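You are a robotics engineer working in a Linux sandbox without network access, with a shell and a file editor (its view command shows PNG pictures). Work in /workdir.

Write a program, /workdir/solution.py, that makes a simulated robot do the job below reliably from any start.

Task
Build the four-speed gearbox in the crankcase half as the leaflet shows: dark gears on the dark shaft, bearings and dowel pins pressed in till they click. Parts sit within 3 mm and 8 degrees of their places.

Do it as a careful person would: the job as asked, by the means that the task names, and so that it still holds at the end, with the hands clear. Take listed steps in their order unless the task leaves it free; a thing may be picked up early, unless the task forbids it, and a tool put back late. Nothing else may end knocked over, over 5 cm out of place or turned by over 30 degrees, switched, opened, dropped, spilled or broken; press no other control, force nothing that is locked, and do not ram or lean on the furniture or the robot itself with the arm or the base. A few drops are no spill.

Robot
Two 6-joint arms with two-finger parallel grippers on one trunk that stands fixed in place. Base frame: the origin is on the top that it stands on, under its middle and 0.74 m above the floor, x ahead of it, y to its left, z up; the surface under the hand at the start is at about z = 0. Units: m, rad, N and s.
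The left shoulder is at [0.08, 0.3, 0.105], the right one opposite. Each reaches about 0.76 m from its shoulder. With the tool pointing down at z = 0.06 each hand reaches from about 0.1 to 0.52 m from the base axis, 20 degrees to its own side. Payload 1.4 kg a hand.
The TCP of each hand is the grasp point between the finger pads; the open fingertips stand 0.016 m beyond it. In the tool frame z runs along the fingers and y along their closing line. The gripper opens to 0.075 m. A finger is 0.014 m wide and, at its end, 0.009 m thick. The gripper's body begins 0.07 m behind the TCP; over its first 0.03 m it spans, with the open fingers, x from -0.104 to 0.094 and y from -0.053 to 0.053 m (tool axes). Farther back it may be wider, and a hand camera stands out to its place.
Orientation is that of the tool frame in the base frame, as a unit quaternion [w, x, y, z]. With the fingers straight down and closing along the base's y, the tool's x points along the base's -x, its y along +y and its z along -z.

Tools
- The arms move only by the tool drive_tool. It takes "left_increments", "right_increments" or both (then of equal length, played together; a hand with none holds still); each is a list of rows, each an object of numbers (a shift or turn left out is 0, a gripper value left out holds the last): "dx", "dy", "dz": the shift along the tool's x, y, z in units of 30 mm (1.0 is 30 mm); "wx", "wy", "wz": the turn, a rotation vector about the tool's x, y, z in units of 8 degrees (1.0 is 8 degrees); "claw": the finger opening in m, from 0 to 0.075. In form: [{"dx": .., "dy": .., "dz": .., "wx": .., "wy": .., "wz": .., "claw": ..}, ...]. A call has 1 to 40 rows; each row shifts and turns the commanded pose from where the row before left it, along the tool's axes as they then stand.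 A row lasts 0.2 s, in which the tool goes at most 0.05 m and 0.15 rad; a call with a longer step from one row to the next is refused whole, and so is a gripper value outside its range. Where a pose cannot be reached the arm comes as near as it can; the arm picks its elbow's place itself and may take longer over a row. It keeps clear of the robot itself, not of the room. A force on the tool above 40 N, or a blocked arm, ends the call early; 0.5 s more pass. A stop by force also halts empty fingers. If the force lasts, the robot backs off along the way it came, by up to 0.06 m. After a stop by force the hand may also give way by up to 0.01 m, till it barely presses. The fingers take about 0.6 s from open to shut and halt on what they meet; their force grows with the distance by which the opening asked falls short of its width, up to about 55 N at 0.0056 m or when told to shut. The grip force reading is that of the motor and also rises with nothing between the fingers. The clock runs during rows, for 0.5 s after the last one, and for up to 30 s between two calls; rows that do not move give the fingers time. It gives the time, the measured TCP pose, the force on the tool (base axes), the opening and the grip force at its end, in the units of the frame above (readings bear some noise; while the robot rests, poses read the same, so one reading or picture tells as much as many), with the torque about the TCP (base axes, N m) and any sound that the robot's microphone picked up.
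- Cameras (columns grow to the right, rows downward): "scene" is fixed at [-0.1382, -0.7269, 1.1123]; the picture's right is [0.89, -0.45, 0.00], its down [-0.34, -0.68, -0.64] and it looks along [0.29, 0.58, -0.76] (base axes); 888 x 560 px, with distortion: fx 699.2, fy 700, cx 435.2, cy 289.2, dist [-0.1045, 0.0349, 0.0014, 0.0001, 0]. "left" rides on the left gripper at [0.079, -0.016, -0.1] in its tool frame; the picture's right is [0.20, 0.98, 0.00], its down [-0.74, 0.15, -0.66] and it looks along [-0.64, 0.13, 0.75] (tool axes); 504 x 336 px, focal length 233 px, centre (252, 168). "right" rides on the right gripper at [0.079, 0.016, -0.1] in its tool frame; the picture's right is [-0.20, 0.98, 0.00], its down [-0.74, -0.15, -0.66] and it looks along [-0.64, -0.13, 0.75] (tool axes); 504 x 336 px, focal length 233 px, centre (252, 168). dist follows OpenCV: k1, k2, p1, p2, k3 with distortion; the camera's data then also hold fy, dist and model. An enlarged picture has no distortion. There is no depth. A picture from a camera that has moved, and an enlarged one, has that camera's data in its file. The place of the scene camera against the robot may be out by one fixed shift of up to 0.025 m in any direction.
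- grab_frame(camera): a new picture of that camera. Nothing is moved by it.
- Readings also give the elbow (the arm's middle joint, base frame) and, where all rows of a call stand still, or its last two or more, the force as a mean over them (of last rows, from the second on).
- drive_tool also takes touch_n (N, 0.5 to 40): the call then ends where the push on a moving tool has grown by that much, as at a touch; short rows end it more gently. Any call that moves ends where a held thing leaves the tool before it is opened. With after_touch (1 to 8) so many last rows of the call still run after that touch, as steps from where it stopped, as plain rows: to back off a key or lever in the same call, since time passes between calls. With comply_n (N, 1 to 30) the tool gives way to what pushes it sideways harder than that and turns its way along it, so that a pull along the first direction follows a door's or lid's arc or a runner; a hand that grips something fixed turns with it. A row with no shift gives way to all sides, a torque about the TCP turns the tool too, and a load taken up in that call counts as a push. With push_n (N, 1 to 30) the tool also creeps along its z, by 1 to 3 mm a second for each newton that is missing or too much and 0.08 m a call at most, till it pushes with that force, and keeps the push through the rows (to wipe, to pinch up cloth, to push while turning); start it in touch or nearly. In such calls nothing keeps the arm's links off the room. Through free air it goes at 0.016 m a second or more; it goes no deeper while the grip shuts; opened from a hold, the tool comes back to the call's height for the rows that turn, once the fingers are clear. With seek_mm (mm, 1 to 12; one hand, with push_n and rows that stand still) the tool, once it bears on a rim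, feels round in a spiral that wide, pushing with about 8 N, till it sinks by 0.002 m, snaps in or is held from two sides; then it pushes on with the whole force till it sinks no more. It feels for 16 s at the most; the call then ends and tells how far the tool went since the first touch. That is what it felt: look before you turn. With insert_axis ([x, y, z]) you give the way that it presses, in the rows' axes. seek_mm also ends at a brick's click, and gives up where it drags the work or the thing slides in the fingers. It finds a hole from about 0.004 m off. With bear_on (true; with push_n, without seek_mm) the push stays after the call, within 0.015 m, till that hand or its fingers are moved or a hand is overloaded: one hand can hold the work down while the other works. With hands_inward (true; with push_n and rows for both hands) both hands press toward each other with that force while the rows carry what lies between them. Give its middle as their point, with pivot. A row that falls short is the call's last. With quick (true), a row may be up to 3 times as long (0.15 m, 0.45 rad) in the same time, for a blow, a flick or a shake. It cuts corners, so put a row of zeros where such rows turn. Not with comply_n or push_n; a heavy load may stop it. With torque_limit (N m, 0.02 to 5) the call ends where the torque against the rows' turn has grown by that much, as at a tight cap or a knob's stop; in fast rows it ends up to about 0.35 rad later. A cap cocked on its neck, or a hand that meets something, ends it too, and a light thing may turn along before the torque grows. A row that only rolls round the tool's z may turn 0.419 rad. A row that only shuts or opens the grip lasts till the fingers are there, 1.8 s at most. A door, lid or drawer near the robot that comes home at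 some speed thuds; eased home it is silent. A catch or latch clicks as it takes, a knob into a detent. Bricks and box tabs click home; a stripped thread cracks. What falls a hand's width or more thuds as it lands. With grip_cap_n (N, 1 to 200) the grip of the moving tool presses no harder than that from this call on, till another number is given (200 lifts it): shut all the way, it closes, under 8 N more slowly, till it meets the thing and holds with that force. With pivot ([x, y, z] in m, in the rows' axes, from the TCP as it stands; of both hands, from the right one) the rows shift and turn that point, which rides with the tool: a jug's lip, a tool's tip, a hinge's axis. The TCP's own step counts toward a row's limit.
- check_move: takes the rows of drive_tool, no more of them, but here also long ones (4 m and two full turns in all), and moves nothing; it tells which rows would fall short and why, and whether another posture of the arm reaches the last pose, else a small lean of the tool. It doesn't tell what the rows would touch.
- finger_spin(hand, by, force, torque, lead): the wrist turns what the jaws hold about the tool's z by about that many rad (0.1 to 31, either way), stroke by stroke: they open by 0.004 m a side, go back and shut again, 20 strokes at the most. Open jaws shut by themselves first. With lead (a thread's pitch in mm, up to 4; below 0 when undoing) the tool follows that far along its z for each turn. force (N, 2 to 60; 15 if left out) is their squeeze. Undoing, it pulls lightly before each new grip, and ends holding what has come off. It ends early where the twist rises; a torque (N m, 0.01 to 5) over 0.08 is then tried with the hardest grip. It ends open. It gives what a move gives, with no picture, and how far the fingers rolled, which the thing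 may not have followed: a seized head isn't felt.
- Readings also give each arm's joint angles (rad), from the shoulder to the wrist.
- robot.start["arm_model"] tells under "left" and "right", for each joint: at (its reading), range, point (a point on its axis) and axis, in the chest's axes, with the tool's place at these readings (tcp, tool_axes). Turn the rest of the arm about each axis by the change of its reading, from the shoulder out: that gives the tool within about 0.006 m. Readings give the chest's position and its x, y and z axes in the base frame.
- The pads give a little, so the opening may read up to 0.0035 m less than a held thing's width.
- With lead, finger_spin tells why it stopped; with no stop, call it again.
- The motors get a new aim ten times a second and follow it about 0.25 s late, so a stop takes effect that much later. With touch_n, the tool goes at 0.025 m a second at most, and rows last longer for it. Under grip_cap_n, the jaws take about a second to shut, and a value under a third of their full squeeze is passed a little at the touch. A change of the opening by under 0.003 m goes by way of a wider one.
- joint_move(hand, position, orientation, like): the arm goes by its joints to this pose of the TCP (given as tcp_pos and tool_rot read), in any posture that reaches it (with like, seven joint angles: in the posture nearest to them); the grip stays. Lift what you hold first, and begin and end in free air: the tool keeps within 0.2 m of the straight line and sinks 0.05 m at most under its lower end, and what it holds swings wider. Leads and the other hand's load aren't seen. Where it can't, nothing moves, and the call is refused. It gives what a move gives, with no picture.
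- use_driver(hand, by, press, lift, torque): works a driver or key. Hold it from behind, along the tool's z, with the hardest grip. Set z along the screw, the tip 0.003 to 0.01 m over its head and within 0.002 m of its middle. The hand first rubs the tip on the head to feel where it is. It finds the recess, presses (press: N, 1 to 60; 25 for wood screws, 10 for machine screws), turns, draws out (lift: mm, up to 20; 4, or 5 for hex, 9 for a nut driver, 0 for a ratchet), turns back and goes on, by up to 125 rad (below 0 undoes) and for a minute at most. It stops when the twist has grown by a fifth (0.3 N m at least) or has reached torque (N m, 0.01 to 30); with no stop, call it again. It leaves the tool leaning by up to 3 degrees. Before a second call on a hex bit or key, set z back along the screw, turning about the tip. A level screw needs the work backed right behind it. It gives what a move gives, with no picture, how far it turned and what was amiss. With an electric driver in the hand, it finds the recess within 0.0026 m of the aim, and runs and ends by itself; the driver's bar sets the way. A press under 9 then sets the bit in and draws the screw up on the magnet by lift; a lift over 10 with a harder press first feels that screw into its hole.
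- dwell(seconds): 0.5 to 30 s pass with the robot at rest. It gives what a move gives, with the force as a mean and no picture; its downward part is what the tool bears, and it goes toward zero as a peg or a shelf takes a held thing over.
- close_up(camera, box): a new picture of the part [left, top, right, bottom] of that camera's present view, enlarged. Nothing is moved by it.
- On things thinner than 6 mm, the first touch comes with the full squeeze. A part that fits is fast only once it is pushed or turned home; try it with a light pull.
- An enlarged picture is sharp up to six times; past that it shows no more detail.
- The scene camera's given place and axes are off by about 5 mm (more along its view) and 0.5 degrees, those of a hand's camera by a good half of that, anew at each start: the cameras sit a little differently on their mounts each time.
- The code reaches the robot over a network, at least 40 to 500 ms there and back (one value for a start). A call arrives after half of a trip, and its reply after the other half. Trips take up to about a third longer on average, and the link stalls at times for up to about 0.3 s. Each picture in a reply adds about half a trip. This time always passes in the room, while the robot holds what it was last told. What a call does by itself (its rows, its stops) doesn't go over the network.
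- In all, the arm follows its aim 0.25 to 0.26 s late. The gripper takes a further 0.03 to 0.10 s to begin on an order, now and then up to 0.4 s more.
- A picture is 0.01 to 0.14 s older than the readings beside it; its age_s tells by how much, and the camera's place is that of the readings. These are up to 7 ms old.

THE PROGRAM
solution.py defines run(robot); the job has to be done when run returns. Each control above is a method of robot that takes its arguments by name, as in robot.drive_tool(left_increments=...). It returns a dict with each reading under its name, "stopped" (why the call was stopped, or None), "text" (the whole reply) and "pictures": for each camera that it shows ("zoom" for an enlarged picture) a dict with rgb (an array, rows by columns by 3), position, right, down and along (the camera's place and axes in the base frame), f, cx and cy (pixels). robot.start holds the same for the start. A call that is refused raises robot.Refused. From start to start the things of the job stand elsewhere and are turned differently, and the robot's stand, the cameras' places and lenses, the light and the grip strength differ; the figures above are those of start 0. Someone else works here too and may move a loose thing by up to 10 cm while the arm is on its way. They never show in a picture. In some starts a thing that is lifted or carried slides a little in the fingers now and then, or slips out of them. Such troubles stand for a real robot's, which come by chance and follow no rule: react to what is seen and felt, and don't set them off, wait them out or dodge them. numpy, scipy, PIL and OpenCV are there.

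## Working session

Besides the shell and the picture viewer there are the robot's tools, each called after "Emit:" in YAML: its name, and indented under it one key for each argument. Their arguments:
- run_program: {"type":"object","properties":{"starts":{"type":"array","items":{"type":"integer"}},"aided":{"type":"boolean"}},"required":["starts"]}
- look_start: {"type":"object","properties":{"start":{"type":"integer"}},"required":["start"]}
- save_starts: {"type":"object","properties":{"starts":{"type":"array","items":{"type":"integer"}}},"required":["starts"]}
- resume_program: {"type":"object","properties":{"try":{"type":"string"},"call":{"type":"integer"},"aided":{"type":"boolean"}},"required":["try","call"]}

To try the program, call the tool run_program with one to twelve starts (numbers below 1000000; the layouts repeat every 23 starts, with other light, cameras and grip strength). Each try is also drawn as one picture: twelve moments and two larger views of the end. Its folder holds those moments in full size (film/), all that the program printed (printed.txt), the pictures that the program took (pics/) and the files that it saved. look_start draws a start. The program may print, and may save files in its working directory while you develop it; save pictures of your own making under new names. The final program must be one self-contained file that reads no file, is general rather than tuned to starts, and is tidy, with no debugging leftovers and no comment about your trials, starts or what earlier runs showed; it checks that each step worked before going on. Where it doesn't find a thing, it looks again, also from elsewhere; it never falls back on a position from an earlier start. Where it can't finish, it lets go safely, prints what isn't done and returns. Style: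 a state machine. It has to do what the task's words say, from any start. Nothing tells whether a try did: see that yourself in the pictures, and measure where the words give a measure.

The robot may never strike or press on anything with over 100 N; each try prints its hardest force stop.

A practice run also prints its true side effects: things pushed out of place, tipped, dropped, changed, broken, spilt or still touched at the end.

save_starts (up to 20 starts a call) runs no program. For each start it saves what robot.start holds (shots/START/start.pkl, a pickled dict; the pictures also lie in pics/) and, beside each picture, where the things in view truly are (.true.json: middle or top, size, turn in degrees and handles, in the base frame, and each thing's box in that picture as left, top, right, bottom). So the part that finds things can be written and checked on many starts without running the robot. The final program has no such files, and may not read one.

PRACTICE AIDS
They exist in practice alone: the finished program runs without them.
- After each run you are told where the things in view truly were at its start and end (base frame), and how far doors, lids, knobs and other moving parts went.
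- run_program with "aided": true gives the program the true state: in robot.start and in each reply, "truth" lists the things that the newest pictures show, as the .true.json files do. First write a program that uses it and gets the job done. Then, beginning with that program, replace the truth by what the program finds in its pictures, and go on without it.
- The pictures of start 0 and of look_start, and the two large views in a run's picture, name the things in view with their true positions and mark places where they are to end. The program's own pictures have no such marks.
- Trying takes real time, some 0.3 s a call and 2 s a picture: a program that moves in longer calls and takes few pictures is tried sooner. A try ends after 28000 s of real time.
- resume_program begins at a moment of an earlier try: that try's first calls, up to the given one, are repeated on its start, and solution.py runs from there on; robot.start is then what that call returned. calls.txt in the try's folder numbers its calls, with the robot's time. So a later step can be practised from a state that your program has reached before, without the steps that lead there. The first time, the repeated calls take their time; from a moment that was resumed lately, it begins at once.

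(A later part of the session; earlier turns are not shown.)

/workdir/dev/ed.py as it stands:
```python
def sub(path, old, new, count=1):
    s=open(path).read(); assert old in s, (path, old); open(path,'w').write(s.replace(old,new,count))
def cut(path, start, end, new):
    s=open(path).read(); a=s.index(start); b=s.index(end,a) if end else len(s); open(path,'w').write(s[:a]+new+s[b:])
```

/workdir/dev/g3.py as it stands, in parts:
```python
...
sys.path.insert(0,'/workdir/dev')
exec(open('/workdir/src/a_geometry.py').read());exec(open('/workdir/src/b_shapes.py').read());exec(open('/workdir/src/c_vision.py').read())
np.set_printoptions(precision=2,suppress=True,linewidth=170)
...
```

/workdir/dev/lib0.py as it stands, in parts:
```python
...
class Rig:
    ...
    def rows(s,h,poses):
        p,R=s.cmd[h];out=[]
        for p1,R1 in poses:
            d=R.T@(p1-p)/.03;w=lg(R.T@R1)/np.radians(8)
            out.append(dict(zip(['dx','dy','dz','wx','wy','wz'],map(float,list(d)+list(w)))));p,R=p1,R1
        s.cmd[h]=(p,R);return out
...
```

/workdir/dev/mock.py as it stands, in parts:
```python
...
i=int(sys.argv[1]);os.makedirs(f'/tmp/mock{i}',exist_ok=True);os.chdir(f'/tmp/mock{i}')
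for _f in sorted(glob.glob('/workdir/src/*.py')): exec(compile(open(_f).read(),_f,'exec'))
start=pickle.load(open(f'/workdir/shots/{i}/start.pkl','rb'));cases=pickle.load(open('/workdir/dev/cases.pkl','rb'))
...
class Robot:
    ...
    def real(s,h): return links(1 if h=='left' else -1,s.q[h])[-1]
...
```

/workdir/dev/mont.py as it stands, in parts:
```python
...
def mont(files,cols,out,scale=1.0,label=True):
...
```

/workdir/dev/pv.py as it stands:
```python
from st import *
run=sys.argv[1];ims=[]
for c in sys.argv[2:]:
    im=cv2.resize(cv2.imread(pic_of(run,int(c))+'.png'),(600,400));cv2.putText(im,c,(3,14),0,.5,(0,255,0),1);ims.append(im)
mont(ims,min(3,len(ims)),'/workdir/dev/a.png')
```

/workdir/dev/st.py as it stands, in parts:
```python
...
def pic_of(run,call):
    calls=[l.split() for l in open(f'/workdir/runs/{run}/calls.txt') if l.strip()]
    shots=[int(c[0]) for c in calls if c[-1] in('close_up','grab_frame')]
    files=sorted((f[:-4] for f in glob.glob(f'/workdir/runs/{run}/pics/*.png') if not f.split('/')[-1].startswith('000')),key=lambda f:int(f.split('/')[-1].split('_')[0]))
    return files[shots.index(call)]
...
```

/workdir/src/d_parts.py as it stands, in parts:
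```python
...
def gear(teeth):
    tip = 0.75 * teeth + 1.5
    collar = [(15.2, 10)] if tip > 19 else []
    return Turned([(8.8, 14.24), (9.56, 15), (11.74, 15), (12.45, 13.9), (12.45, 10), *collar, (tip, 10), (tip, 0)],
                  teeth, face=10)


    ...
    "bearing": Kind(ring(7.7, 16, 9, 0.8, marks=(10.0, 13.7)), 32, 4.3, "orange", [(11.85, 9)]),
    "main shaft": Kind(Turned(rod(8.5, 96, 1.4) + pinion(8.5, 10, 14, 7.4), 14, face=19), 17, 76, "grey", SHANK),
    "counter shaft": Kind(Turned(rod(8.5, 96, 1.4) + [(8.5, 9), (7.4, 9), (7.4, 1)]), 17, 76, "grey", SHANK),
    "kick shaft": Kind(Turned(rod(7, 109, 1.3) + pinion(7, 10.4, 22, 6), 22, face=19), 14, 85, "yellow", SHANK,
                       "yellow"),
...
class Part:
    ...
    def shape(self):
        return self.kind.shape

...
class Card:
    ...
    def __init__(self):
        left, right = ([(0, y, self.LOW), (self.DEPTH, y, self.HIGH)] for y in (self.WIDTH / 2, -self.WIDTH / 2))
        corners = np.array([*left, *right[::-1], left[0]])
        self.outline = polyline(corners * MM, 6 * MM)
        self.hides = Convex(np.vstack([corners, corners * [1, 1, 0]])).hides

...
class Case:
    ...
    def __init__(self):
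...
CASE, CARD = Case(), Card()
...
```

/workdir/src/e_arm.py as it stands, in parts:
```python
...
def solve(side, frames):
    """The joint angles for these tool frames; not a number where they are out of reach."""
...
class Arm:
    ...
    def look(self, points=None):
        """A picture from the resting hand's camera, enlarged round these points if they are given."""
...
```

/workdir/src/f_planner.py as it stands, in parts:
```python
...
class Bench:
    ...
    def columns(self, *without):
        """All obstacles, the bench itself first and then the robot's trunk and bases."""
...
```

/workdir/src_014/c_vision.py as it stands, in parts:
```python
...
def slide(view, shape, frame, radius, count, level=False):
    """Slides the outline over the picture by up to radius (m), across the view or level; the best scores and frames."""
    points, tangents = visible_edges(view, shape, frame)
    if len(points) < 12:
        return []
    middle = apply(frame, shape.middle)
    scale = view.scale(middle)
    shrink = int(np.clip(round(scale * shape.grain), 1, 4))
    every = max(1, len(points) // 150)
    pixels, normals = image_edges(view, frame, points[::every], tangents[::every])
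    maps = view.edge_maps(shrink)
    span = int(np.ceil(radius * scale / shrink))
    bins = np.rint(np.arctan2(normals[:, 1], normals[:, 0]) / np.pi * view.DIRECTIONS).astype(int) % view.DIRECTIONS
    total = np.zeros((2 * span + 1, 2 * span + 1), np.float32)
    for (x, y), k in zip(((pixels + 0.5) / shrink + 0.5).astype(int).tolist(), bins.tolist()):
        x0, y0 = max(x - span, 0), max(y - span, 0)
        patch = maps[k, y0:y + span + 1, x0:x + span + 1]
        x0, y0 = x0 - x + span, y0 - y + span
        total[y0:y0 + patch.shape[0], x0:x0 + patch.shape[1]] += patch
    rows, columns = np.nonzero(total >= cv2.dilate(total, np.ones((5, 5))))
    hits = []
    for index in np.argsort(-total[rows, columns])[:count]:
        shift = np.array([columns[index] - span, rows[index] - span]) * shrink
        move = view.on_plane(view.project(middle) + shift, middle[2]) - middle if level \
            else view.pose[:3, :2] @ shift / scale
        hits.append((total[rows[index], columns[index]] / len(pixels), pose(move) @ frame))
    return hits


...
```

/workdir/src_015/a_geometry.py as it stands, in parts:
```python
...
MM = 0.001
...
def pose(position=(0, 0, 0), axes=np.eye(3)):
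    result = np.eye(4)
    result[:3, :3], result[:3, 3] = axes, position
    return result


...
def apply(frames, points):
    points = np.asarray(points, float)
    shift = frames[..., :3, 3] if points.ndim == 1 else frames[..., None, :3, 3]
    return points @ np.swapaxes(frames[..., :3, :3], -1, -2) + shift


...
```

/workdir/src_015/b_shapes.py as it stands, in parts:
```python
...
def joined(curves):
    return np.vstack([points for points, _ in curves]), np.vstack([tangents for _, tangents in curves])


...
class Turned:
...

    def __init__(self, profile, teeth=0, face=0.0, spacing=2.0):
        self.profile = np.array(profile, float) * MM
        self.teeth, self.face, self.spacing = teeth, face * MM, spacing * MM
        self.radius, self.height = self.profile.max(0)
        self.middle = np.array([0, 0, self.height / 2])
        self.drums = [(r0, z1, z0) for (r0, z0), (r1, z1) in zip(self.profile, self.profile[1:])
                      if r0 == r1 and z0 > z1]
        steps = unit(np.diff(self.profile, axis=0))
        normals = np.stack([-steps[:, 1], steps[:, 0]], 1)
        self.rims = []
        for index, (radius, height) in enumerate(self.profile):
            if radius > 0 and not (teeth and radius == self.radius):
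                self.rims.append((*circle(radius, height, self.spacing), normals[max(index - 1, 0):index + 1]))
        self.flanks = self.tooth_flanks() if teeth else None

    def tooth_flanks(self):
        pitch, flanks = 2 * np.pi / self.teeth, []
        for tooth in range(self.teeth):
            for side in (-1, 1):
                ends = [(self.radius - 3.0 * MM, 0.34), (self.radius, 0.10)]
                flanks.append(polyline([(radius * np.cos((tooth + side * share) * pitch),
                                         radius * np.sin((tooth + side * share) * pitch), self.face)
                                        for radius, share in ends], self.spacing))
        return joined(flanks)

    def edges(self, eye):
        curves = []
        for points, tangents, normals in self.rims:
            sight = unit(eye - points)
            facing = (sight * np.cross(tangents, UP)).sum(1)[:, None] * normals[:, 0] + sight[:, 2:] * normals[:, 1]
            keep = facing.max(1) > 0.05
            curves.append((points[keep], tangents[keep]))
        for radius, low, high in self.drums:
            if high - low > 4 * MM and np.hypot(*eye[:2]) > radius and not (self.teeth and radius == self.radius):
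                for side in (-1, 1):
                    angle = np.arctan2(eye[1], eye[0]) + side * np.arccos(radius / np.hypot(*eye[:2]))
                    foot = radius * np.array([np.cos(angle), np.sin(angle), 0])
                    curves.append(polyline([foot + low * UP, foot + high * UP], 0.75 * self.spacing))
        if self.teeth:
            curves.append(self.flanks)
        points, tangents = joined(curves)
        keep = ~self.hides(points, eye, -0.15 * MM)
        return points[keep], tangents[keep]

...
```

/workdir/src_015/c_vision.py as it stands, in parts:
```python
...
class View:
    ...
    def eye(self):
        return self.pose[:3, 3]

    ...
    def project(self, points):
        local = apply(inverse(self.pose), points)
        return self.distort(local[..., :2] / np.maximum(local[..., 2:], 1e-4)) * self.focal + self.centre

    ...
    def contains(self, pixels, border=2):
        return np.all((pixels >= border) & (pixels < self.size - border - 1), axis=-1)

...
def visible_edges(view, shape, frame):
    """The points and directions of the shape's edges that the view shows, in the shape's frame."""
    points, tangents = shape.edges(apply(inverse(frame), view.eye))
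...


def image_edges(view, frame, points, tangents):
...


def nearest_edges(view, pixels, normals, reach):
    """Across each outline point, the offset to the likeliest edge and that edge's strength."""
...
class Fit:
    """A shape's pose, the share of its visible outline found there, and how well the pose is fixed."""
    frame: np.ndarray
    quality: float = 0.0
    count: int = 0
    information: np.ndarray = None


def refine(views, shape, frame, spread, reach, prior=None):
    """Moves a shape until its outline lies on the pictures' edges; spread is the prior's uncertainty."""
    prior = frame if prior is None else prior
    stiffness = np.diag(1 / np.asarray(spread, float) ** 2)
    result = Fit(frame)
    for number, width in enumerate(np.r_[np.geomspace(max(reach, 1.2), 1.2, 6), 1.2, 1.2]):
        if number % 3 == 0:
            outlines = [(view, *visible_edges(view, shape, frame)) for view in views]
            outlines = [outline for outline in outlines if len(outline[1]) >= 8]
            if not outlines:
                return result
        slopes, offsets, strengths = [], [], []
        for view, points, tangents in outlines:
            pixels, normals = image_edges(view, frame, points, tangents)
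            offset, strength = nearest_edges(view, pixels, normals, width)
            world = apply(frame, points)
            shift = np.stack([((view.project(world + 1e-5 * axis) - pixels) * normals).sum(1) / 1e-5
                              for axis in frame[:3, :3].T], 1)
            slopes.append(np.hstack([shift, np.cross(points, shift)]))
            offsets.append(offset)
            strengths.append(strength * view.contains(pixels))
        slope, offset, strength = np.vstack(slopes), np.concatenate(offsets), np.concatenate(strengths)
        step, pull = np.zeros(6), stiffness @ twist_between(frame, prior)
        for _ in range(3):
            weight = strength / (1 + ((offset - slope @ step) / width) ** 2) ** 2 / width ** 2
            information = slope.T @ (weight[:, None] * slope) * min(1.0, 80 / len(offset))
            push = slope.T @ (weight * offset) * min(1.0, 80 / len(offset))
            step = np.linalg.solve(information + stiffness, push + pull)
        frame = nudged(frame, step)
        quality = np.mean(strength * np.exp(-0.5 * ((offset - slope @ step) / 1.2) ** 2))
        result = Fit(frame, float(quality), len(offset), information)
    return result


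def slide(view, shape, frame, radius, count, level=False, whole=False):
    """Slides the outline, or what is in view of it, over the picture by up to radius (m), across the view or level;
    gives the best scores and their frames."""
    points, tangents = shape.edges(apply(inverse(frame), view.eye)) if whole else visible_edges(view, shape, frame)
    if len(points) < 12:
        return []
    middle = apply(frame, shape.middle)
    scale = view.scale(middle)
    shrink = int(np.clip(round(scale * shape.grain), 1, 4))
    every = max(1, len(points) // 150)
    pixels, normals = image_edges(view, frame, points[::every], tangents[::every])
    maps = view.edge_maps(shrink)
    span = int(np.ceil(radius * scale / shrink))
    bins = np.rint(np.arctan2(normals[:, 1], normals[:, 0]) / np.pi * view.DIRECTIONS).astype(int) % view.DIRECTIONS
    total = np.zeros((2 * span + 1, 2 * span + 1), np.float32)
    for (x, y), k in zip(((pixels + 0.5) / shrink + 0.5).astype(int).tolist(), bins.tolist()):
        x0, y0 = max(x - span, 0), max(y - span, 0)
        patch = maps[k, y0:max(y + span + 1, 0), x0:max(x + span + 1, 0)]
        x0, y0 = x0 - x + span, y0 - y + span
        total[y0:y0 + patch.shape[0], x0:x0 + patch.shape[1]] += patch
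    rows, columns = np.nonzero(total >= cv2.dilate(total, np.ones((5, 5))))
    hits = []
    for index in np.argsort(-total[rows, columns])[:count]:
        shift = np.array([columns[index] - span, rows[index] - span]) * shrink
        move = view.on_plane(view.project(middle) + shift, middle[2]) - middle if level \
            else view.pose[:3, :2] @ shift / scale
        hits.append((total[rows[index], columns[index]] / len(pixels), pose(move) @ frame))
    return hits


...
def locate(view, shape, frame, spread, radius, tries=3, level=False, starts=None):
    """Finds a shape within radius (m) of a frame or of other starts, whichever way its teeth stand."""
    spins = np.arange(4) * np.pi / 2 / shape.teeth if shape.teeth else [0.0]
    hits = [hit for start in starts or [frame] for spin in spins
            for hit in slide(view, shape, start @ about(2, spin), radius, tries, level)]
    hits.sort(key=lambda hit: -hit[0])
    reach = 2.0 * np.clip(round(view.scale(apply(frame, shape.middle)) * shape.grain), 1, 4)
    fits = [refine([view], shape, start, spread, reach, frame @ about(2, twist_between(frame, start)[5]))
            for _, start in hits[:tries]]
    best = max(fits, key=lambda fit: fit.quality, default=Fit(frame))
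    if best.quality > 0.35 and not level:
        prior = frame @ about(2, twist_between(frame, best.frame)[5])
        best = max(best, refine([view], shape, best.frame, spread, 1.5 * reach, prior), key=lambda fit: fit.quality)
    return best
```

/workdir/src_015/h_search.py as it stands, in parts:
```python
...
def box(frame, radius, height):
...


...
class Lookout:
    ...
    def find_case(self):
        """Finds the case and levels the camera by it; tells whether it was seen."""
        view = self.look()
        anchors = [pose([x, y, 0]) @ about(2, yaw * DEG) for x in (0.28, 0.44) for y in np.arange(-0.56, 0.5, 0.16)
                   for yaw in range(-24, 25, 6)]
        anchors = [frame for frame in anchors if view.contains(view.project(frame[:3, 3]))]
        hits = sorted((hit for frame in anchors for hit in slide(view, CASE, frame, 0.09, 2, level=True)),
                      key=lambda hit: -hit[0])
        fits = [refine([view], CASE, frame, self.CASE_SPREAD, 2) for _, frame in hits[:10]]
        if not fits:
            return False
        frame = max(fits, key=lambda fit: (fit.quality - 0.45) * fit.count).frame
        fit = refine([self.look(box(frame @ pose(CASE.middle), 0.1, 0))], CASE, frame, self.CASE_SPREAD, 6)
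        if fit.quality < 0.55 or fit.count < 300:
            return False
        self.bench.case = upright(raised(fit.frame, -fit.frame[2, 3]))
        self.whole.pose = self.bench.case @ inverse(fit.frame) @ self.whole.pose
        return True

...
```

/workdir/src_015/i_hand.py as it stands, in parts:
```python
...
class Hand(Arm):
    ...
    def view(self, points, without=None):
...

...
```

```bash
cd /workdir/dev; awk '$1>=359 && $1<=420' ../runs/015_start0/log.txt | grep -vE "centre|route" | cut -c1-170 | head -30;  awk '$1>=201 && $1<=232' ../runs/015_start6/log.txt | grep -vE "centre|route" | cut -c1-170 | head -30; awk '$1>=187 && $1<=290' ../runs/015_start2/log.txt | grep -vE "centre|route" | cut -c1-170 | head -50
```

```text
 359  931.2   EXC Interrupted('the part has slipped out') ['carry:2214', 'travel:1807', 'follow:2587', 'grip:1027', 'send:1768']
 359  931.2 RECOVER 
 363  936.6 SEARCH 
 367  939.4   detect 365 2 24s white bright gear LYING PROPPED [354. 242.] 150; white bright gear LYING PROPPED [425. 242.] 112
 367  939.4   lost white bright gear ['[466. 262.   8.] tilt 180']
 367  939.4   case [378.7 124.5   0. ] card [554.7 110.6   0. ] missing ['bronze bush']
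 367  939.4    kick shaft [148. -29.] 133; white bright gear LYING PROPPED [354. 242.] 150; red bright gear [221.  63.] 154; red dark gear [509. 430.] 117; yellow bright 
 367  939.4 CHOOSE ('white bright gear', 'counter')
 367  939.4   plan left relay [338.  -64.4   0. ] False cost 11.9 tilt -60.0 spin -0.0 from [354.4 242.4] LYING
 367  939.4 APPROACH 
 370  967.3   fit Case q0.76 n670 d [-0.3 -3.   1.4] [-0.4 -0.3  0.1] at [378.4 121.5   1.4] z [-0.3  0.4]
 371  967.3   fit white bright gear q0.11 n345 d [ -7.3 -12.9  11.7] [-4.3 -7.   4. ] at [347.1 222.   41.9] z [-0.8 56.7]
 371  967.3    truth [466. 262.   8.] tilt 180 z [ 0. 15.]
 371  967.3 SEARCH 
 374  974.7   detect 373 2 27s white bright gear LYING PROPPED [353. 246.] 93
 374  974.7   lost white bright gear ['[466. 262.   8.] tilt 180']
 374  974.7   case [378.7 124.5   0. ] card [554.7 110.6   0. ] missing ['bronze bush']
 374  974.7    kick shaft [148. -29.] 133; white bright gear LYING PROPPED [353. 246.] 93; red bright gear [221.  63.] 154; red dark gear [509. 430.] 117; yellow bright g
 374  974.7 CHOOSE ('white bright gear', 'counter')
 374  974.7   plan left relay [246.  -34.7   0. ] False cost 11.2 tilt 99.1 spin -0.0 from [353.  245.8] LYING
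 374  974.7 APPROACH 
 377  999.8   fit Case q0.87 n144 d [-0.9  0.3  1.1] [-1.8 -0.   0.2] at [377.8 124.8   1.1] z [-0.   1.8]
 378  999.8   fit white bright gear q0.00 n0 d [0. 0. 0.] [-0. -0. -0.] at [352.9 238.3  35.7] z [ 1.2 57.1]
 378  999.8    truth [466. 262.   8.] tilt 180 z [ 0. 15.]
 378  999.8 SEARCH 
 381 1007.0   detect 380 2 124s 
 386 1042.3   detect 383 2 96s spacer ring [238. 196.] 61
 390 1076.1   detect 388 2 109s spacer ring [238. 192.] 62
 394 1110.3   detect 392 2 98s white bright gear LYING PROPPED [336.  33.] 84
 399 1144.3   detect 396 2 26s white bright gear LYING PROPPED [330.  25.] 141; spacer ring [238. 199.] 76
 201  481.5   EXC Interrupted('the part has slipped out') ['carry:2214', 'travel:1807', 'follow:2587', 'grip:1027', 'send:1768']
 201  481.5 RECOVER 
 205  486.6 SEARCH 
 207  489.9   detect 207 1 88s 
 211  522.8   detect 209 1 39s white bright gear LYING PROPPED [ 317. -285.] 152; white bright gear LYING PROPPED [ 559. -387.] 73
 211  522.8   lost white bright gear ['[ 449. -234.   48.] tilt 90']
 211  522.8   case [ 381.4 -304.     0. ] card [ 567.  -289.9    0. ] missing []
 211  522.8    kick shaft [ 520. -400.] 150; white bright gear LYING PROPPED [ 317. -285.] 152; red bright gear [ 200. -194.] 185; red dark gear [510.  39.] 147; yellow b
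 211  522.8 CHOOSE ('white bright gear', 'counter')
 211  522.8   plan right relay [293.1   0.    0. ] False cost 17.8 tilt -58.6 spin -0.0 from [ 317.1 -285. ] LYING
 211  522.8 APPROACH 
 214  544.9   fit Case q0.80 n680 d [ 0.2  0.  -1.3] [-0.2  0.1  0. ] at [ 381.6 -304.    -1.3] z [0.1 0.2]
 215  544.9   fit white bright gear q0.13 n299 d [ -6.  -15.   -4.3] [-2.1  7.1  5.3] at [ 318.5 -300.1   23.8] z [-57.   -4.2]
 215  544.9    truth [ 449. -234.   48.] tilt 90 z [ 7. 89.]
 215  544.9 SEARCH 
 219  551.3   detect 217 1 116s white bright gear LYING PROPPED [ 289. -336.] 142
 219  551.3   lost white bright gear ['[ 449. -234.   48.] tilt 90']
 219  551.3   case [ 381.4 -304.     0. ] card [ 567.  -289.9    0. ] missing []
 219  551.3    kick shaft [ 520. -400.] 150; white bright gear LYING PROPPED [ 289. -336.] 142; red bright gear [ 200. -194.] 185; red dark gear [510.  39.] 147; yellow b
 219  551.3 CHOOSE ('white bright gear', 'counter')
 219  551.3   plan right  cost 10.8 tilt 64.8 spin 0.0 from [ 289.  -336.5] LYING
 219  551.3 APPROACH 
 222  597.2   fit Case q0.82 n705 d [0.3 0.  0. ] [ 0.1 -0.1 -0.2] at [ 381.7 -304.     0. ] z [-0.1 -0.1]
 223  597.2   fit white bright gear q0.51 n240 d [-5.5  1.2 -5.4] [ 3.7  9.  30.2] at [ 277.8 -335.3   33. ] z [49.3  0.5]
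 224  597.2    truth [ 449. -234.   48.] tilt 90 z [ 7. 89.]
 224  597.2 GRASP 
 227  605.7   fit Case q0.77 n451 d [ 0.3  0.  -0.2] [-0.1  0.  -0.2] at [ 381.7 -304.    -0.2] z [0.  0.1]
 228  605.7   fit white bright gear q0.41 n25 d [-0.4  0.5 -0.5] [-0.  -0.1 16.6] at [ 277.4 -334.8   32.6] z [49.3  0.4]
 228  605.7   EXC Unseen('the part between the fingers') ['grasp:2139']
 228  605.7 RECOVER 
 187  484.5   EXC Interrupted('the part has slipped out') ['carry:2214', 'travel:1807', 'follow:2587', 'grip:1027', 'send:1768']
 187  484.5 RECOVER 
 191  489.5 SEARCH 
 195  492.1   detect 193 1 326s 
 201  531.8   detect 197 1 409s 
 208  584.0   detect 203 1 189s main shaft LYING PROPPED [ 492. -318.] 63
 212  636.7   detect 210 1 310s 
 218  706.9   detect 214 1 297s 
 222  716.0   detect 220 1 280s main shaft LYING PROPPED [ 486. -186.] 59
 222  716.0   lost main shaft ['[ 383. -278.   41.] tilt 82']
 222  716.0   case [ 349.5 -281.3    0. ] card [ 497.3 -214.5    0. ] missing []
 222  716.0    main shaft LYING PROPPED [ 492. -318.] 63; counter shaft [ 434. -495.] 112; kick shaft [ 371. -688.] 164; white bright gear [158. -33.] 270; red bright gea
 222  716.0 CHOOSE ('main shaft', 'main')
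 222  716.0   plan left  cost inf tilt 65.7 spin 0.0 from [ 491.6 -317.8] LYING
 222  716.0 CHOOSE ('main shaft', 'main')
 222  716.0 SEARCH 
 225  764.8   detect 224 1 237s 
 230  801.9   detect 227 1 251s main shaft [ 436. -493.] 58
 234  852.8   detect 232 1 213s 
 238  891.2   detect 236 1 201s 
 241  929.5   detect 240 1 174s main shaft LYING PROPPED [ 490. -206.] 64
 247  966.6   detect 243 1 197s 
 247  966.6   lost main shaft ['[ 383. -278.   41.] tilt 82']
 247  966.6   case [ 349.5 -281.3    0. ] card [ 497.3 -214.5    0. ] missing []
 247  966.6    main shaft LYING PROPPED [ 490. -206.] 64; counter shaft [ 434. -495.] 112; kick shaft [ 371. -688.] 164; white bright gear [158. -33.] 270; red bright gea
 247  966.6 CHOOSE ('main shaft', 'main')
 247  966.6   plan right  cost 0.8 tilt -24.7 spin 0.0 from [ 489.6 -206.2] LYING
 247  966.6 APPROACH 
 250 1015.8   fit Case q0.00 n0 d [0. 0. 0.] [-0.  0.  0.] at [ 349.5 -281.3    0. ] z [ 0. -0.]
 250 1015.8   fit Case q0.08 n79 d [ 9.5 14.1 15.5] [-0.  -0.2 -0.4] at [ 359.  -267.2   15.5] z [-0.2  0. ]
 251 1015.8   fit main shaft q0.33 n215 d [ -5.3 -13.   -8.6] [ -7.7  -7.  -12.8] at [ 518.5 -206.1    2.3] z [-34.4 -23.2]
 251 1015.8    truth [ 383. -278.   41.] tilt 82 z [21. 61.]
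 251 1015.8 SEARCH 
 255 1022.6   detect 253 1 120s 
 258 1060.8   detect 257 1 130s 
 263 1098.8   detect 260 1 131s main shaft PROPPED [490. -56.] 59
 267 1139.1   detect 265 1 162s 
 272 1179.2   detect 269 1 190s main shaft LYING PROPPED [ 481. -180.] 58
 278 1222.8   detect 274 1 206s main shaft LYING PROPPED [ 481. -181.] 57
 278 1222.8   lost main shaft ['[ 383. -278.   41.] tilt 82']
 278 1222.8   case [ 349.5 -281.3    0. ] card [ 497.3 -214.5    0. ] missing []
 278 1222.8    main shaft PROPPED [490. -56.] 59; counter shaft [ 434. -495.] 112; kick shaft [ 371. -688.] 164; white bright gear [158. -33.] 270; red bright gear [291. 
 278 1222.8 CHOOSE ('main shaft', 'main')
 278 1222.8   plan right  cost 0.9 tilt 15.0 spin 72.0 from [489.9 -56.3] 
 278 1222.8 APPROACH 
 281 1273.8   fit Case q0.00 n0 d [0. 0. 0.] [-0.  0.  0.] at [ 349.5 -281.3    0. ] z [ 0. -0.]
 281 1273.8   fit Case q0.00 n0 d [0. 0. 0.] [-0.  0.  0.] at [ 349.5 -281.3    0. ] z [ 0. -0.]
 282 1273.8   fit main shaft q0.54 n216 d [ 13.   -5.4 -15.4] [  0.3   3.7 -10.2] at [527.9 -80.4  -9.3] z [-32.2  23.6]
 283 1273.8    truth [ 383. -278.   41.] tilt 82 z [21. 61.]
 283 1273.8 GRASP 
```

```bash
cd /workdir/dev; python3 pv.py 015_start0 365 366 367 373 374 396; cp a.png b.png; python3 - <<'E'
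from st import *
ims=[]
for run,cs in (('015_start6',(207,209,210,211,217,219)),('015_start2',(193,197,203))):
    for c in cs:
        im=cv2.resize(cv2.imread(pic_of(run,c)+'.png'),(600,400));cv2.putText(im,f'{run} {c}',(3,14),0,.5,(0,255,0),1);ims.append(im)
mont(ims,3,'/workdir/dev/a.png')
E
```

```text
(no output)
```

View /workdir/dev/b.png

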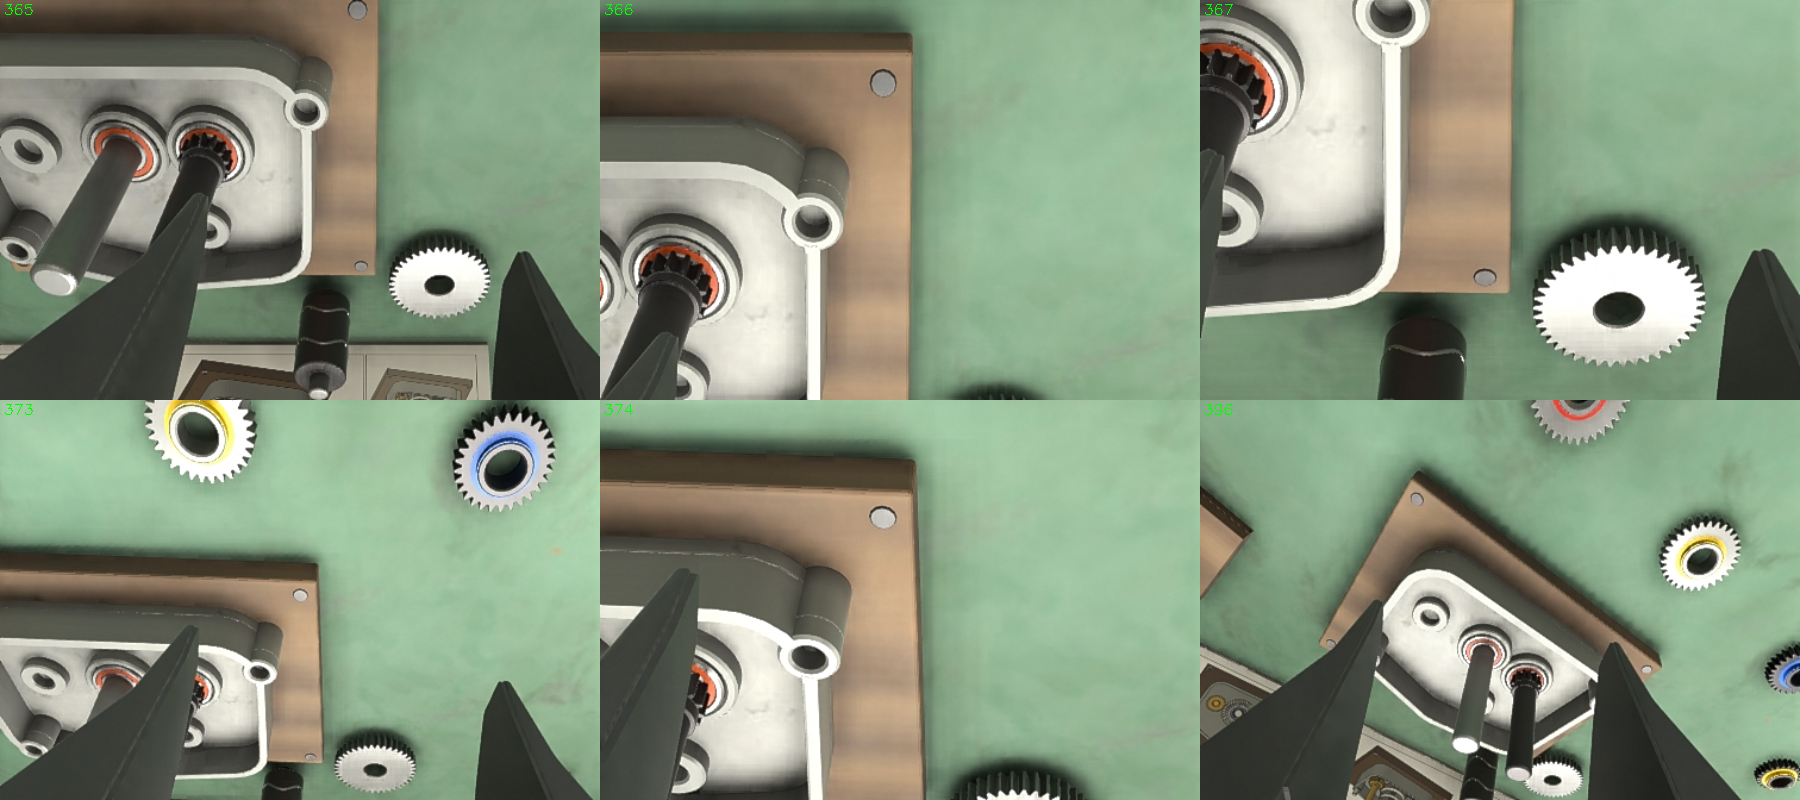

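View /workdir/dev/a.png

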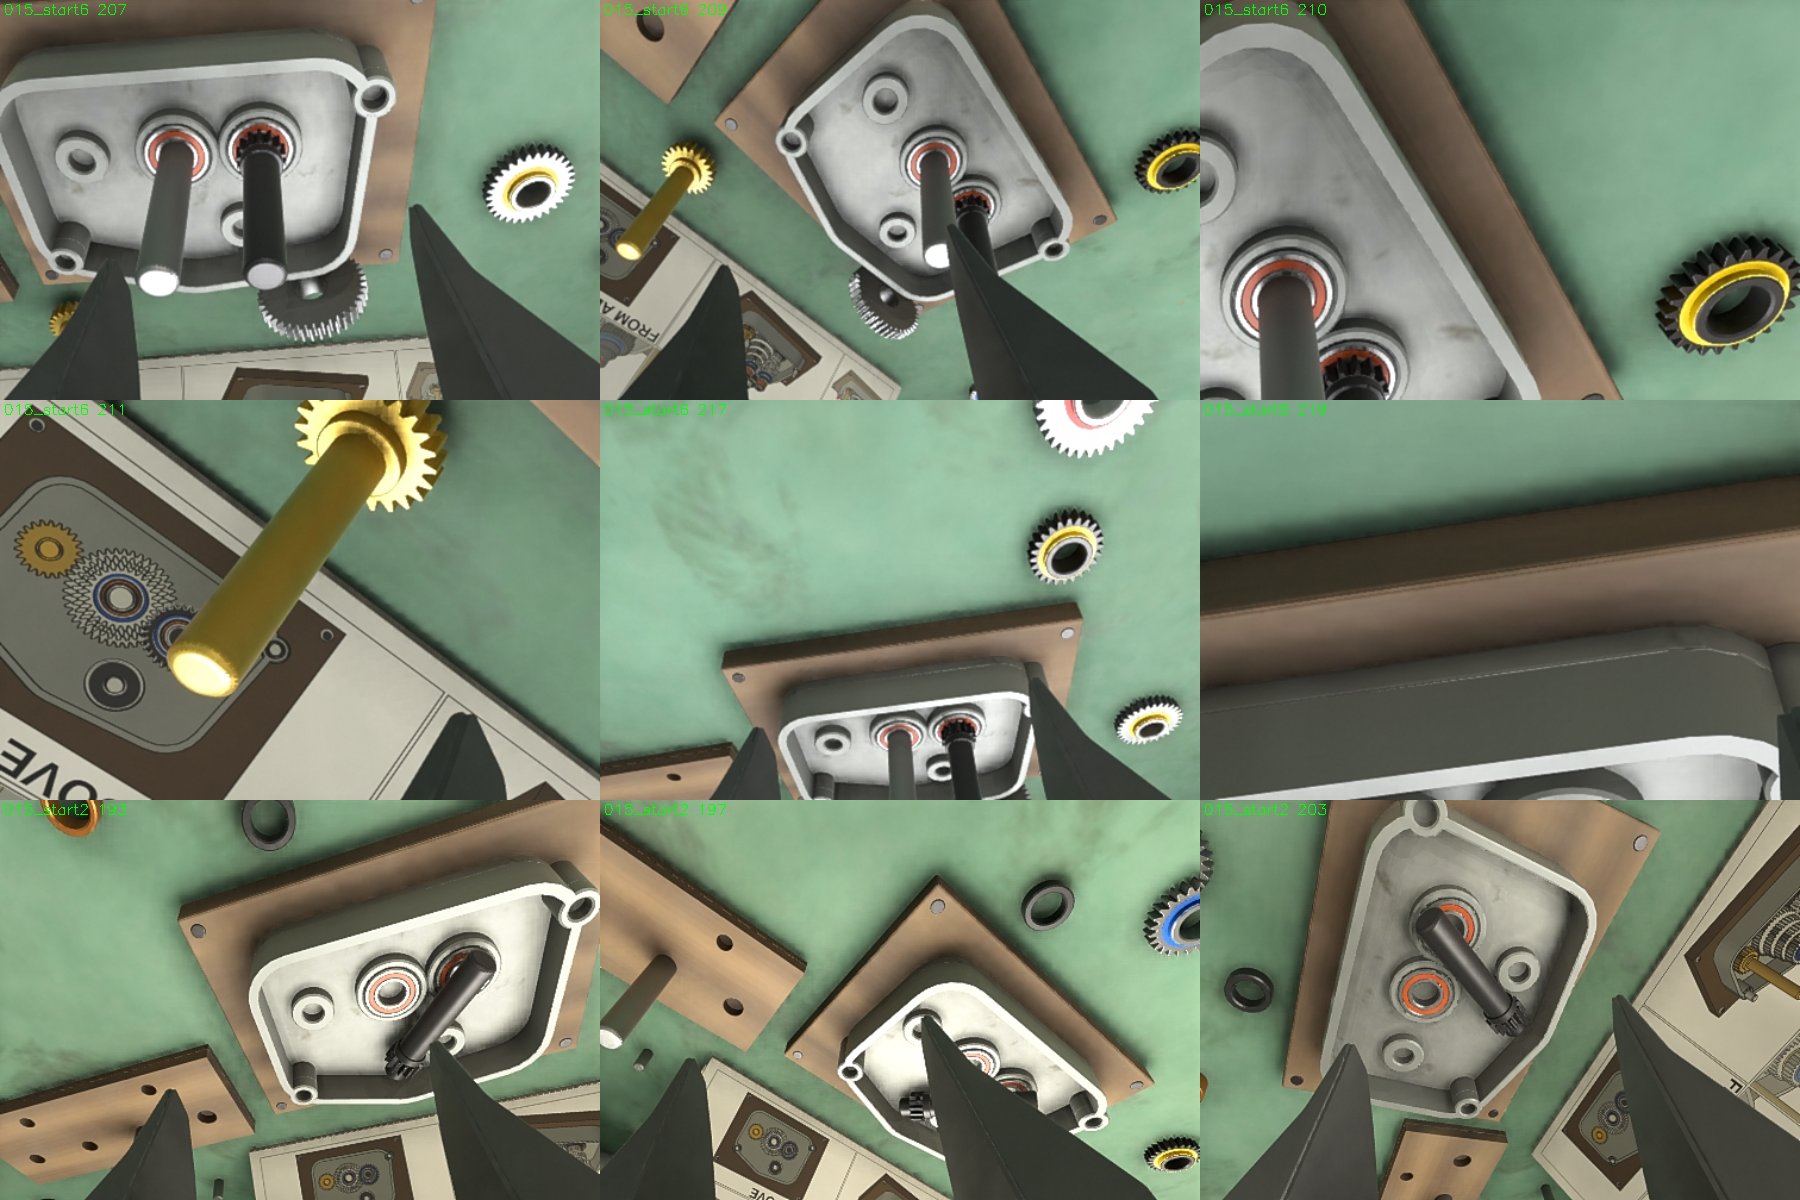

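```bash
cd /workdir/dev; python3 - <<'E'
from ed import *
B='/workdir/src/b_shapes.py'
sub(B,'def __init__(self, profile, teeth=0, face=0.0, spacing=2.0):','def __init__(self, profile, teeth=0, spacing=2.0):')
sub(B,'self.teeth, self.face, self.spacing = teeth, face * MM, spacing * MM','self.teeth, self.spacing = teeth, spacing * MM')
sub(B,'''        self.flanks = self.tooth_flanks() if teeth else None

    def tooth_flanks(self):''','''        self.faces = [(side, height, self.tooth_flanks(height)) for side, height in zip((-1, 1), max(self.drums)[1:]) if teeth]

    def tooth_flanks(self, height):''')
sub(B,'* pitch), self.face)','* pitch), height)')
sub(B,'''        if self.teeth:
            curves.append(self.flanks)
        points, tangents = joined(curves)''','''        points, tangents = joined(curves + [flanks for side, height, flanks in self.faces if side * (eye[2] - height) > 0])''')
D='/workdir/src/d_parts.py'
sub(D,'''(tip, 10), (tip, 0)],
                  teeth, face=10)''','''(tip, 10), (tip, 0),
                   (9.2, 0)], teeth)''')
sub(D,', 14, face=19)',', 14)');sub(D,', 22, face=19)',', 22)')
V='/workdir/src/c_vision.py'
sub(V,'''    """A shape's pose, the share of its visible outline found there, and how well the pose is fixed."""''','''    """A shape's pose, the share of its visible outline found there, how well the pose is fixed, and the share found
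    of the edges that run in the least supported direction."""''')
sub(V,'''    information: np.ndarray = None
''','''    information: np.ndarray = None
    weakest: float = 0.0
''')
sub(V,'''def refine(views, shape, frame, spread, reach, prior=None):
    """Moves a shape until its outline lies on the pictures' edges;''','''def refine(view, shape, frame, spread, reach, prior=None):
    """Moves a shape until its outline lies on the picture's edges;''')
cut(V,'''            outlines = [(view, *visible''','''        step, pull =''','''            points, tangents = visible_edges(view, shape, frame)
            if len(points) < 8:
                return result
        pixels, normals = image_edges(view, frame, points, tangents)
        offset, strength = nearest_edges(view, pixels, normals, width)
        strength = strength * view.contains(pixels)
        shifted = view.project(apply(frame, points + 1e-5 * np.eye(3)[:, None]))
        shift = ((shifted - pixels) * normals).sum(-1).T / 1e-5
        slope = np.hstack([shift, np.cross(points, shift)])
''')
cut(V,'''        quality = np.mean(''','''    return result


def slide''','''        found = strength * np.exp(-0.5 * ((offset - slope @ step) / 1.2) ** 2)
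        shares = np.linalg.solve(normals.T @ normals + np.eye(2), normals.T @ (found[:, None] * normals))
        result = Fit(frame, float(found.mean()), len(offset), information, float(np.linalg.eigvals(shares).real.min()))
''')
sub(V,'''    total = np.zeros((2 * span + 1, 2 * span + 1), np.float32)
    for (x, y), k in zip(((pixels + 0.5) / shrink + 0.5).astype(int).tolist(), bins.tolist()):''','''    weights = np.maximum(np.bincount(bins, minlength=view.DIRECTIONS), 1) ** (-0.6 if whole else 0.0)
    totals = np.zeros((view.DIRECTIONS, 2 * span + 1, 2 * span + 1), np.float32)
    for (x, y), k in zip(((pixels + 0.5) / shrink + 0.5).astype(int).tolist(), bins.tolist()):''')
sub(V,'''        total[y0:y0 + patch.shape[0], x0:x0 + patch.shape[1]] += patch
''','''        totals[k, y0:y0 + patch.shape[0], x0:x0 + patch.shape[1]] += patch
    total = np.tensordot(weights / weights[bins].sum(), totals, 1)
''')
sub(V,'total[rows[index], columns[index]] / len(pixels), pose','total[rows[index], columns[index]], pose')
sub(V,'''    gives the best scores and their frames."""''','''    gives the best scores and their frames. In a whole outline, rare directions count for more than common ones."""''')
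import glob,re
for f in glob.glob('/workdir/src/*.py'):
    s=open(f).read();t=s.replace('refine([view],','refine(view,').replace('refine([self.look(box(frame @ pose(CASE.middle), 0.1, 0))],','refine(self.look(box(frame @ pose(CASE.middle), 0.1, 0)),')
    if s!=t: open(f,'w').write(t)
E
grep -n "refine(\[" ../src/*.py mock.py; grep -n "\.face\b" ../src/*.py mock.py; cat mock.py | head -80
```

```text
"""Offline logic test: perfect arm, perfect vision."""
import os,sys,glob,json,pickle
i=int(sys.argv[1]);os.makedirs(f'/tmp/mock{i}',exist_ok=True);os.chdir(f'/tmp/mock{i}')
for _f in sorted(glob.glob('/workdir/src/*.py')): exec(compile(open(_f).read(),_f,'exec'))
start=pickle.load(open(f'/workdir/shots/{i}/start.pkl','rb'));cases=pickle.load(open('/workdir/dev/cases.pkl','rb'))
def _fit(v,shape,frame,*a,**k): return Fit(frame.copy(),.9,400,np.diag([1e8]*3+[1e5]*3))
locate=refine=_fit
def slide(v,s,f,*a,**k): return [(1,f)]
VERBOSE=0;STOP_AFTER=0;DROP={}
exec(compile(open('/workdir/dev/hooks.py').read(),'hooks','exec'))
def overlay(*a): pass
things={}
for f in glob.glob(f'/workdir/shots/{i}/pics/*.true.json'):
    for t in json.load(open(f))['things']: things[t['name'],tuple(t['centre'])]=t
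for f in glob.glob(f'/workdir/runs/005_start{i}/known.json'):
    for t in json.load(open(f)): things[t['name'],tuple(t['centre'])]=t
P=[Part(TRUE.get(t['name'],t['name']),pose([*t['centre'][:2],t['foot_top_z'][0]]),100,10 if 'main' in t['name'] else 50) for t in things.values() if TRUE.get(t['name'],t['name']) in KINDS]
rng=np.random.default_rng(i);C=pose([*cases[i][:2,3],0])
for n in KINDS:
    while sum(p.name==n for p in P)<sum(s.kind==n for s in leaflet_steps()):
        x=np.array([rng.uniform(.12,C[0,3]+.13),C[1,3]+rng.uniform(-.4,.4)])
        if min(np.linalg.norm(p.place[:2]-x) for p in P)>.06 and abs(x-C[:2,3]).max()>.14 and np.hypot(x[0]-.06,abs(x[1])-.3)>.13 and abs(x-[C[0,3]+.08,C[1,3]-.28]).max()>.13: P.append(Part(n,pose([*x,0]),100))
def fc(s): s.bench.case=C;return True
def fk(s): s.bench.card=C@pose([.162 if i==2 else .185,.05*(i==2),0]);return True
Lookout.find_case=fc;Lookout.find_card=fk;detect=lambda l,v,g,b,names,k,lost:[p for p in P if p.name in names];rivals=lambda *a:[]
DB=np.array([5,19,15,14,11,10])*1e-3
class Robot:
    class Refused(Exception): pass
    def __init__(s):
        s.start=start;s.t=0;s.T={};s.w={h:.075 for h in('left','right')};s.mount={};s.q={}
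        for h in s.w:
            w,x,y,z=start[h+'_tool_rot'];s.T[h]=pose(start[h+'_tcp_pos'],Rotation.from_quat([x,y,z,w]).as_matrix());s.mount[h]=inverse(s.T[h])@View(start['pictures'][h]).pose
            s.q[h]=solve(1 if h=='left' else -1,s.T[h])
    def real(s,h): return links(1 if h=='left' else -1,s.q[h])[-1]
    def drive_tool(s,**k):
        for h in s.w:
            rows=k.get(h+'_increments',[]);assert len(rows)<=40
            for r in rows:
                t=np.array([r.get(a,0) for a in("dx","dy","dz","wx","wy","wz")])*np.repeat([.03,8*DEG],3)
                assert np.linalg.norm(t[:3])<=.05 and np.linalg.norm(t[3:])<=.15
                s.T[h]=nudged(s.T[h],t);s.t+=.2;q=solve(1 if h=='left' else -1,s.T[h])
                if joint_room(q)<-.03: L('  MOCK limit',q)
                s.q[h]=np.clip(s.q[h],q-DB,q+DB)
                if 'claw' in r:
                    j=_now['job'];s.w[h]=max(r['claw'],j.plan.part.kind.width if len(rows)==1 and j.plan else 0)
                    s.z=1
        s.t+=.5;rep=dict(**({'heard':'snap'} if len(rows)==4 or len(k.get('left_increments',[]))==4 else {}),time_s=s.t,stopped=None,text='',pictures={})
        for h in s.w:
            T=s.real(h);x,y,z,w=Rotation.from_matrix(T[:3,:3]).as_quat()
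            rep.update({h+'_tcp_pos':T[:3,3],h+'_tool_rot':[w,x,y,z],h+'_gripper_width':s.w[h],h+'_wrist_force':[0,0,0],h+'_wrist_torque':[0,0,0],h+'_grasp_force':0,h+'_joint angles':np.insert(s.q[h],2,0)})
        return rep
    def check_move(s,**k): return dict(text='every row')
    def joint_move(s,hand,position,orientation,like): s.T[hand]=s.real(hand);return s.drive_tool(left_increments=[{}])
    def grab_frame(s,camera,box=None):
        p=dict(start['pictures'][camera]);s.t+=.4
        if camera!='scene':
            T=s.real(camera)@s.mount[camera];p.update(position=T[:3,3],right=T[:3,0],down=T[:3,1],along=T[:3,2])
        return dict(pictures={camera:p,'zoom':p},stopped=None)
    close_up=grab_frame
run(Robot())
```

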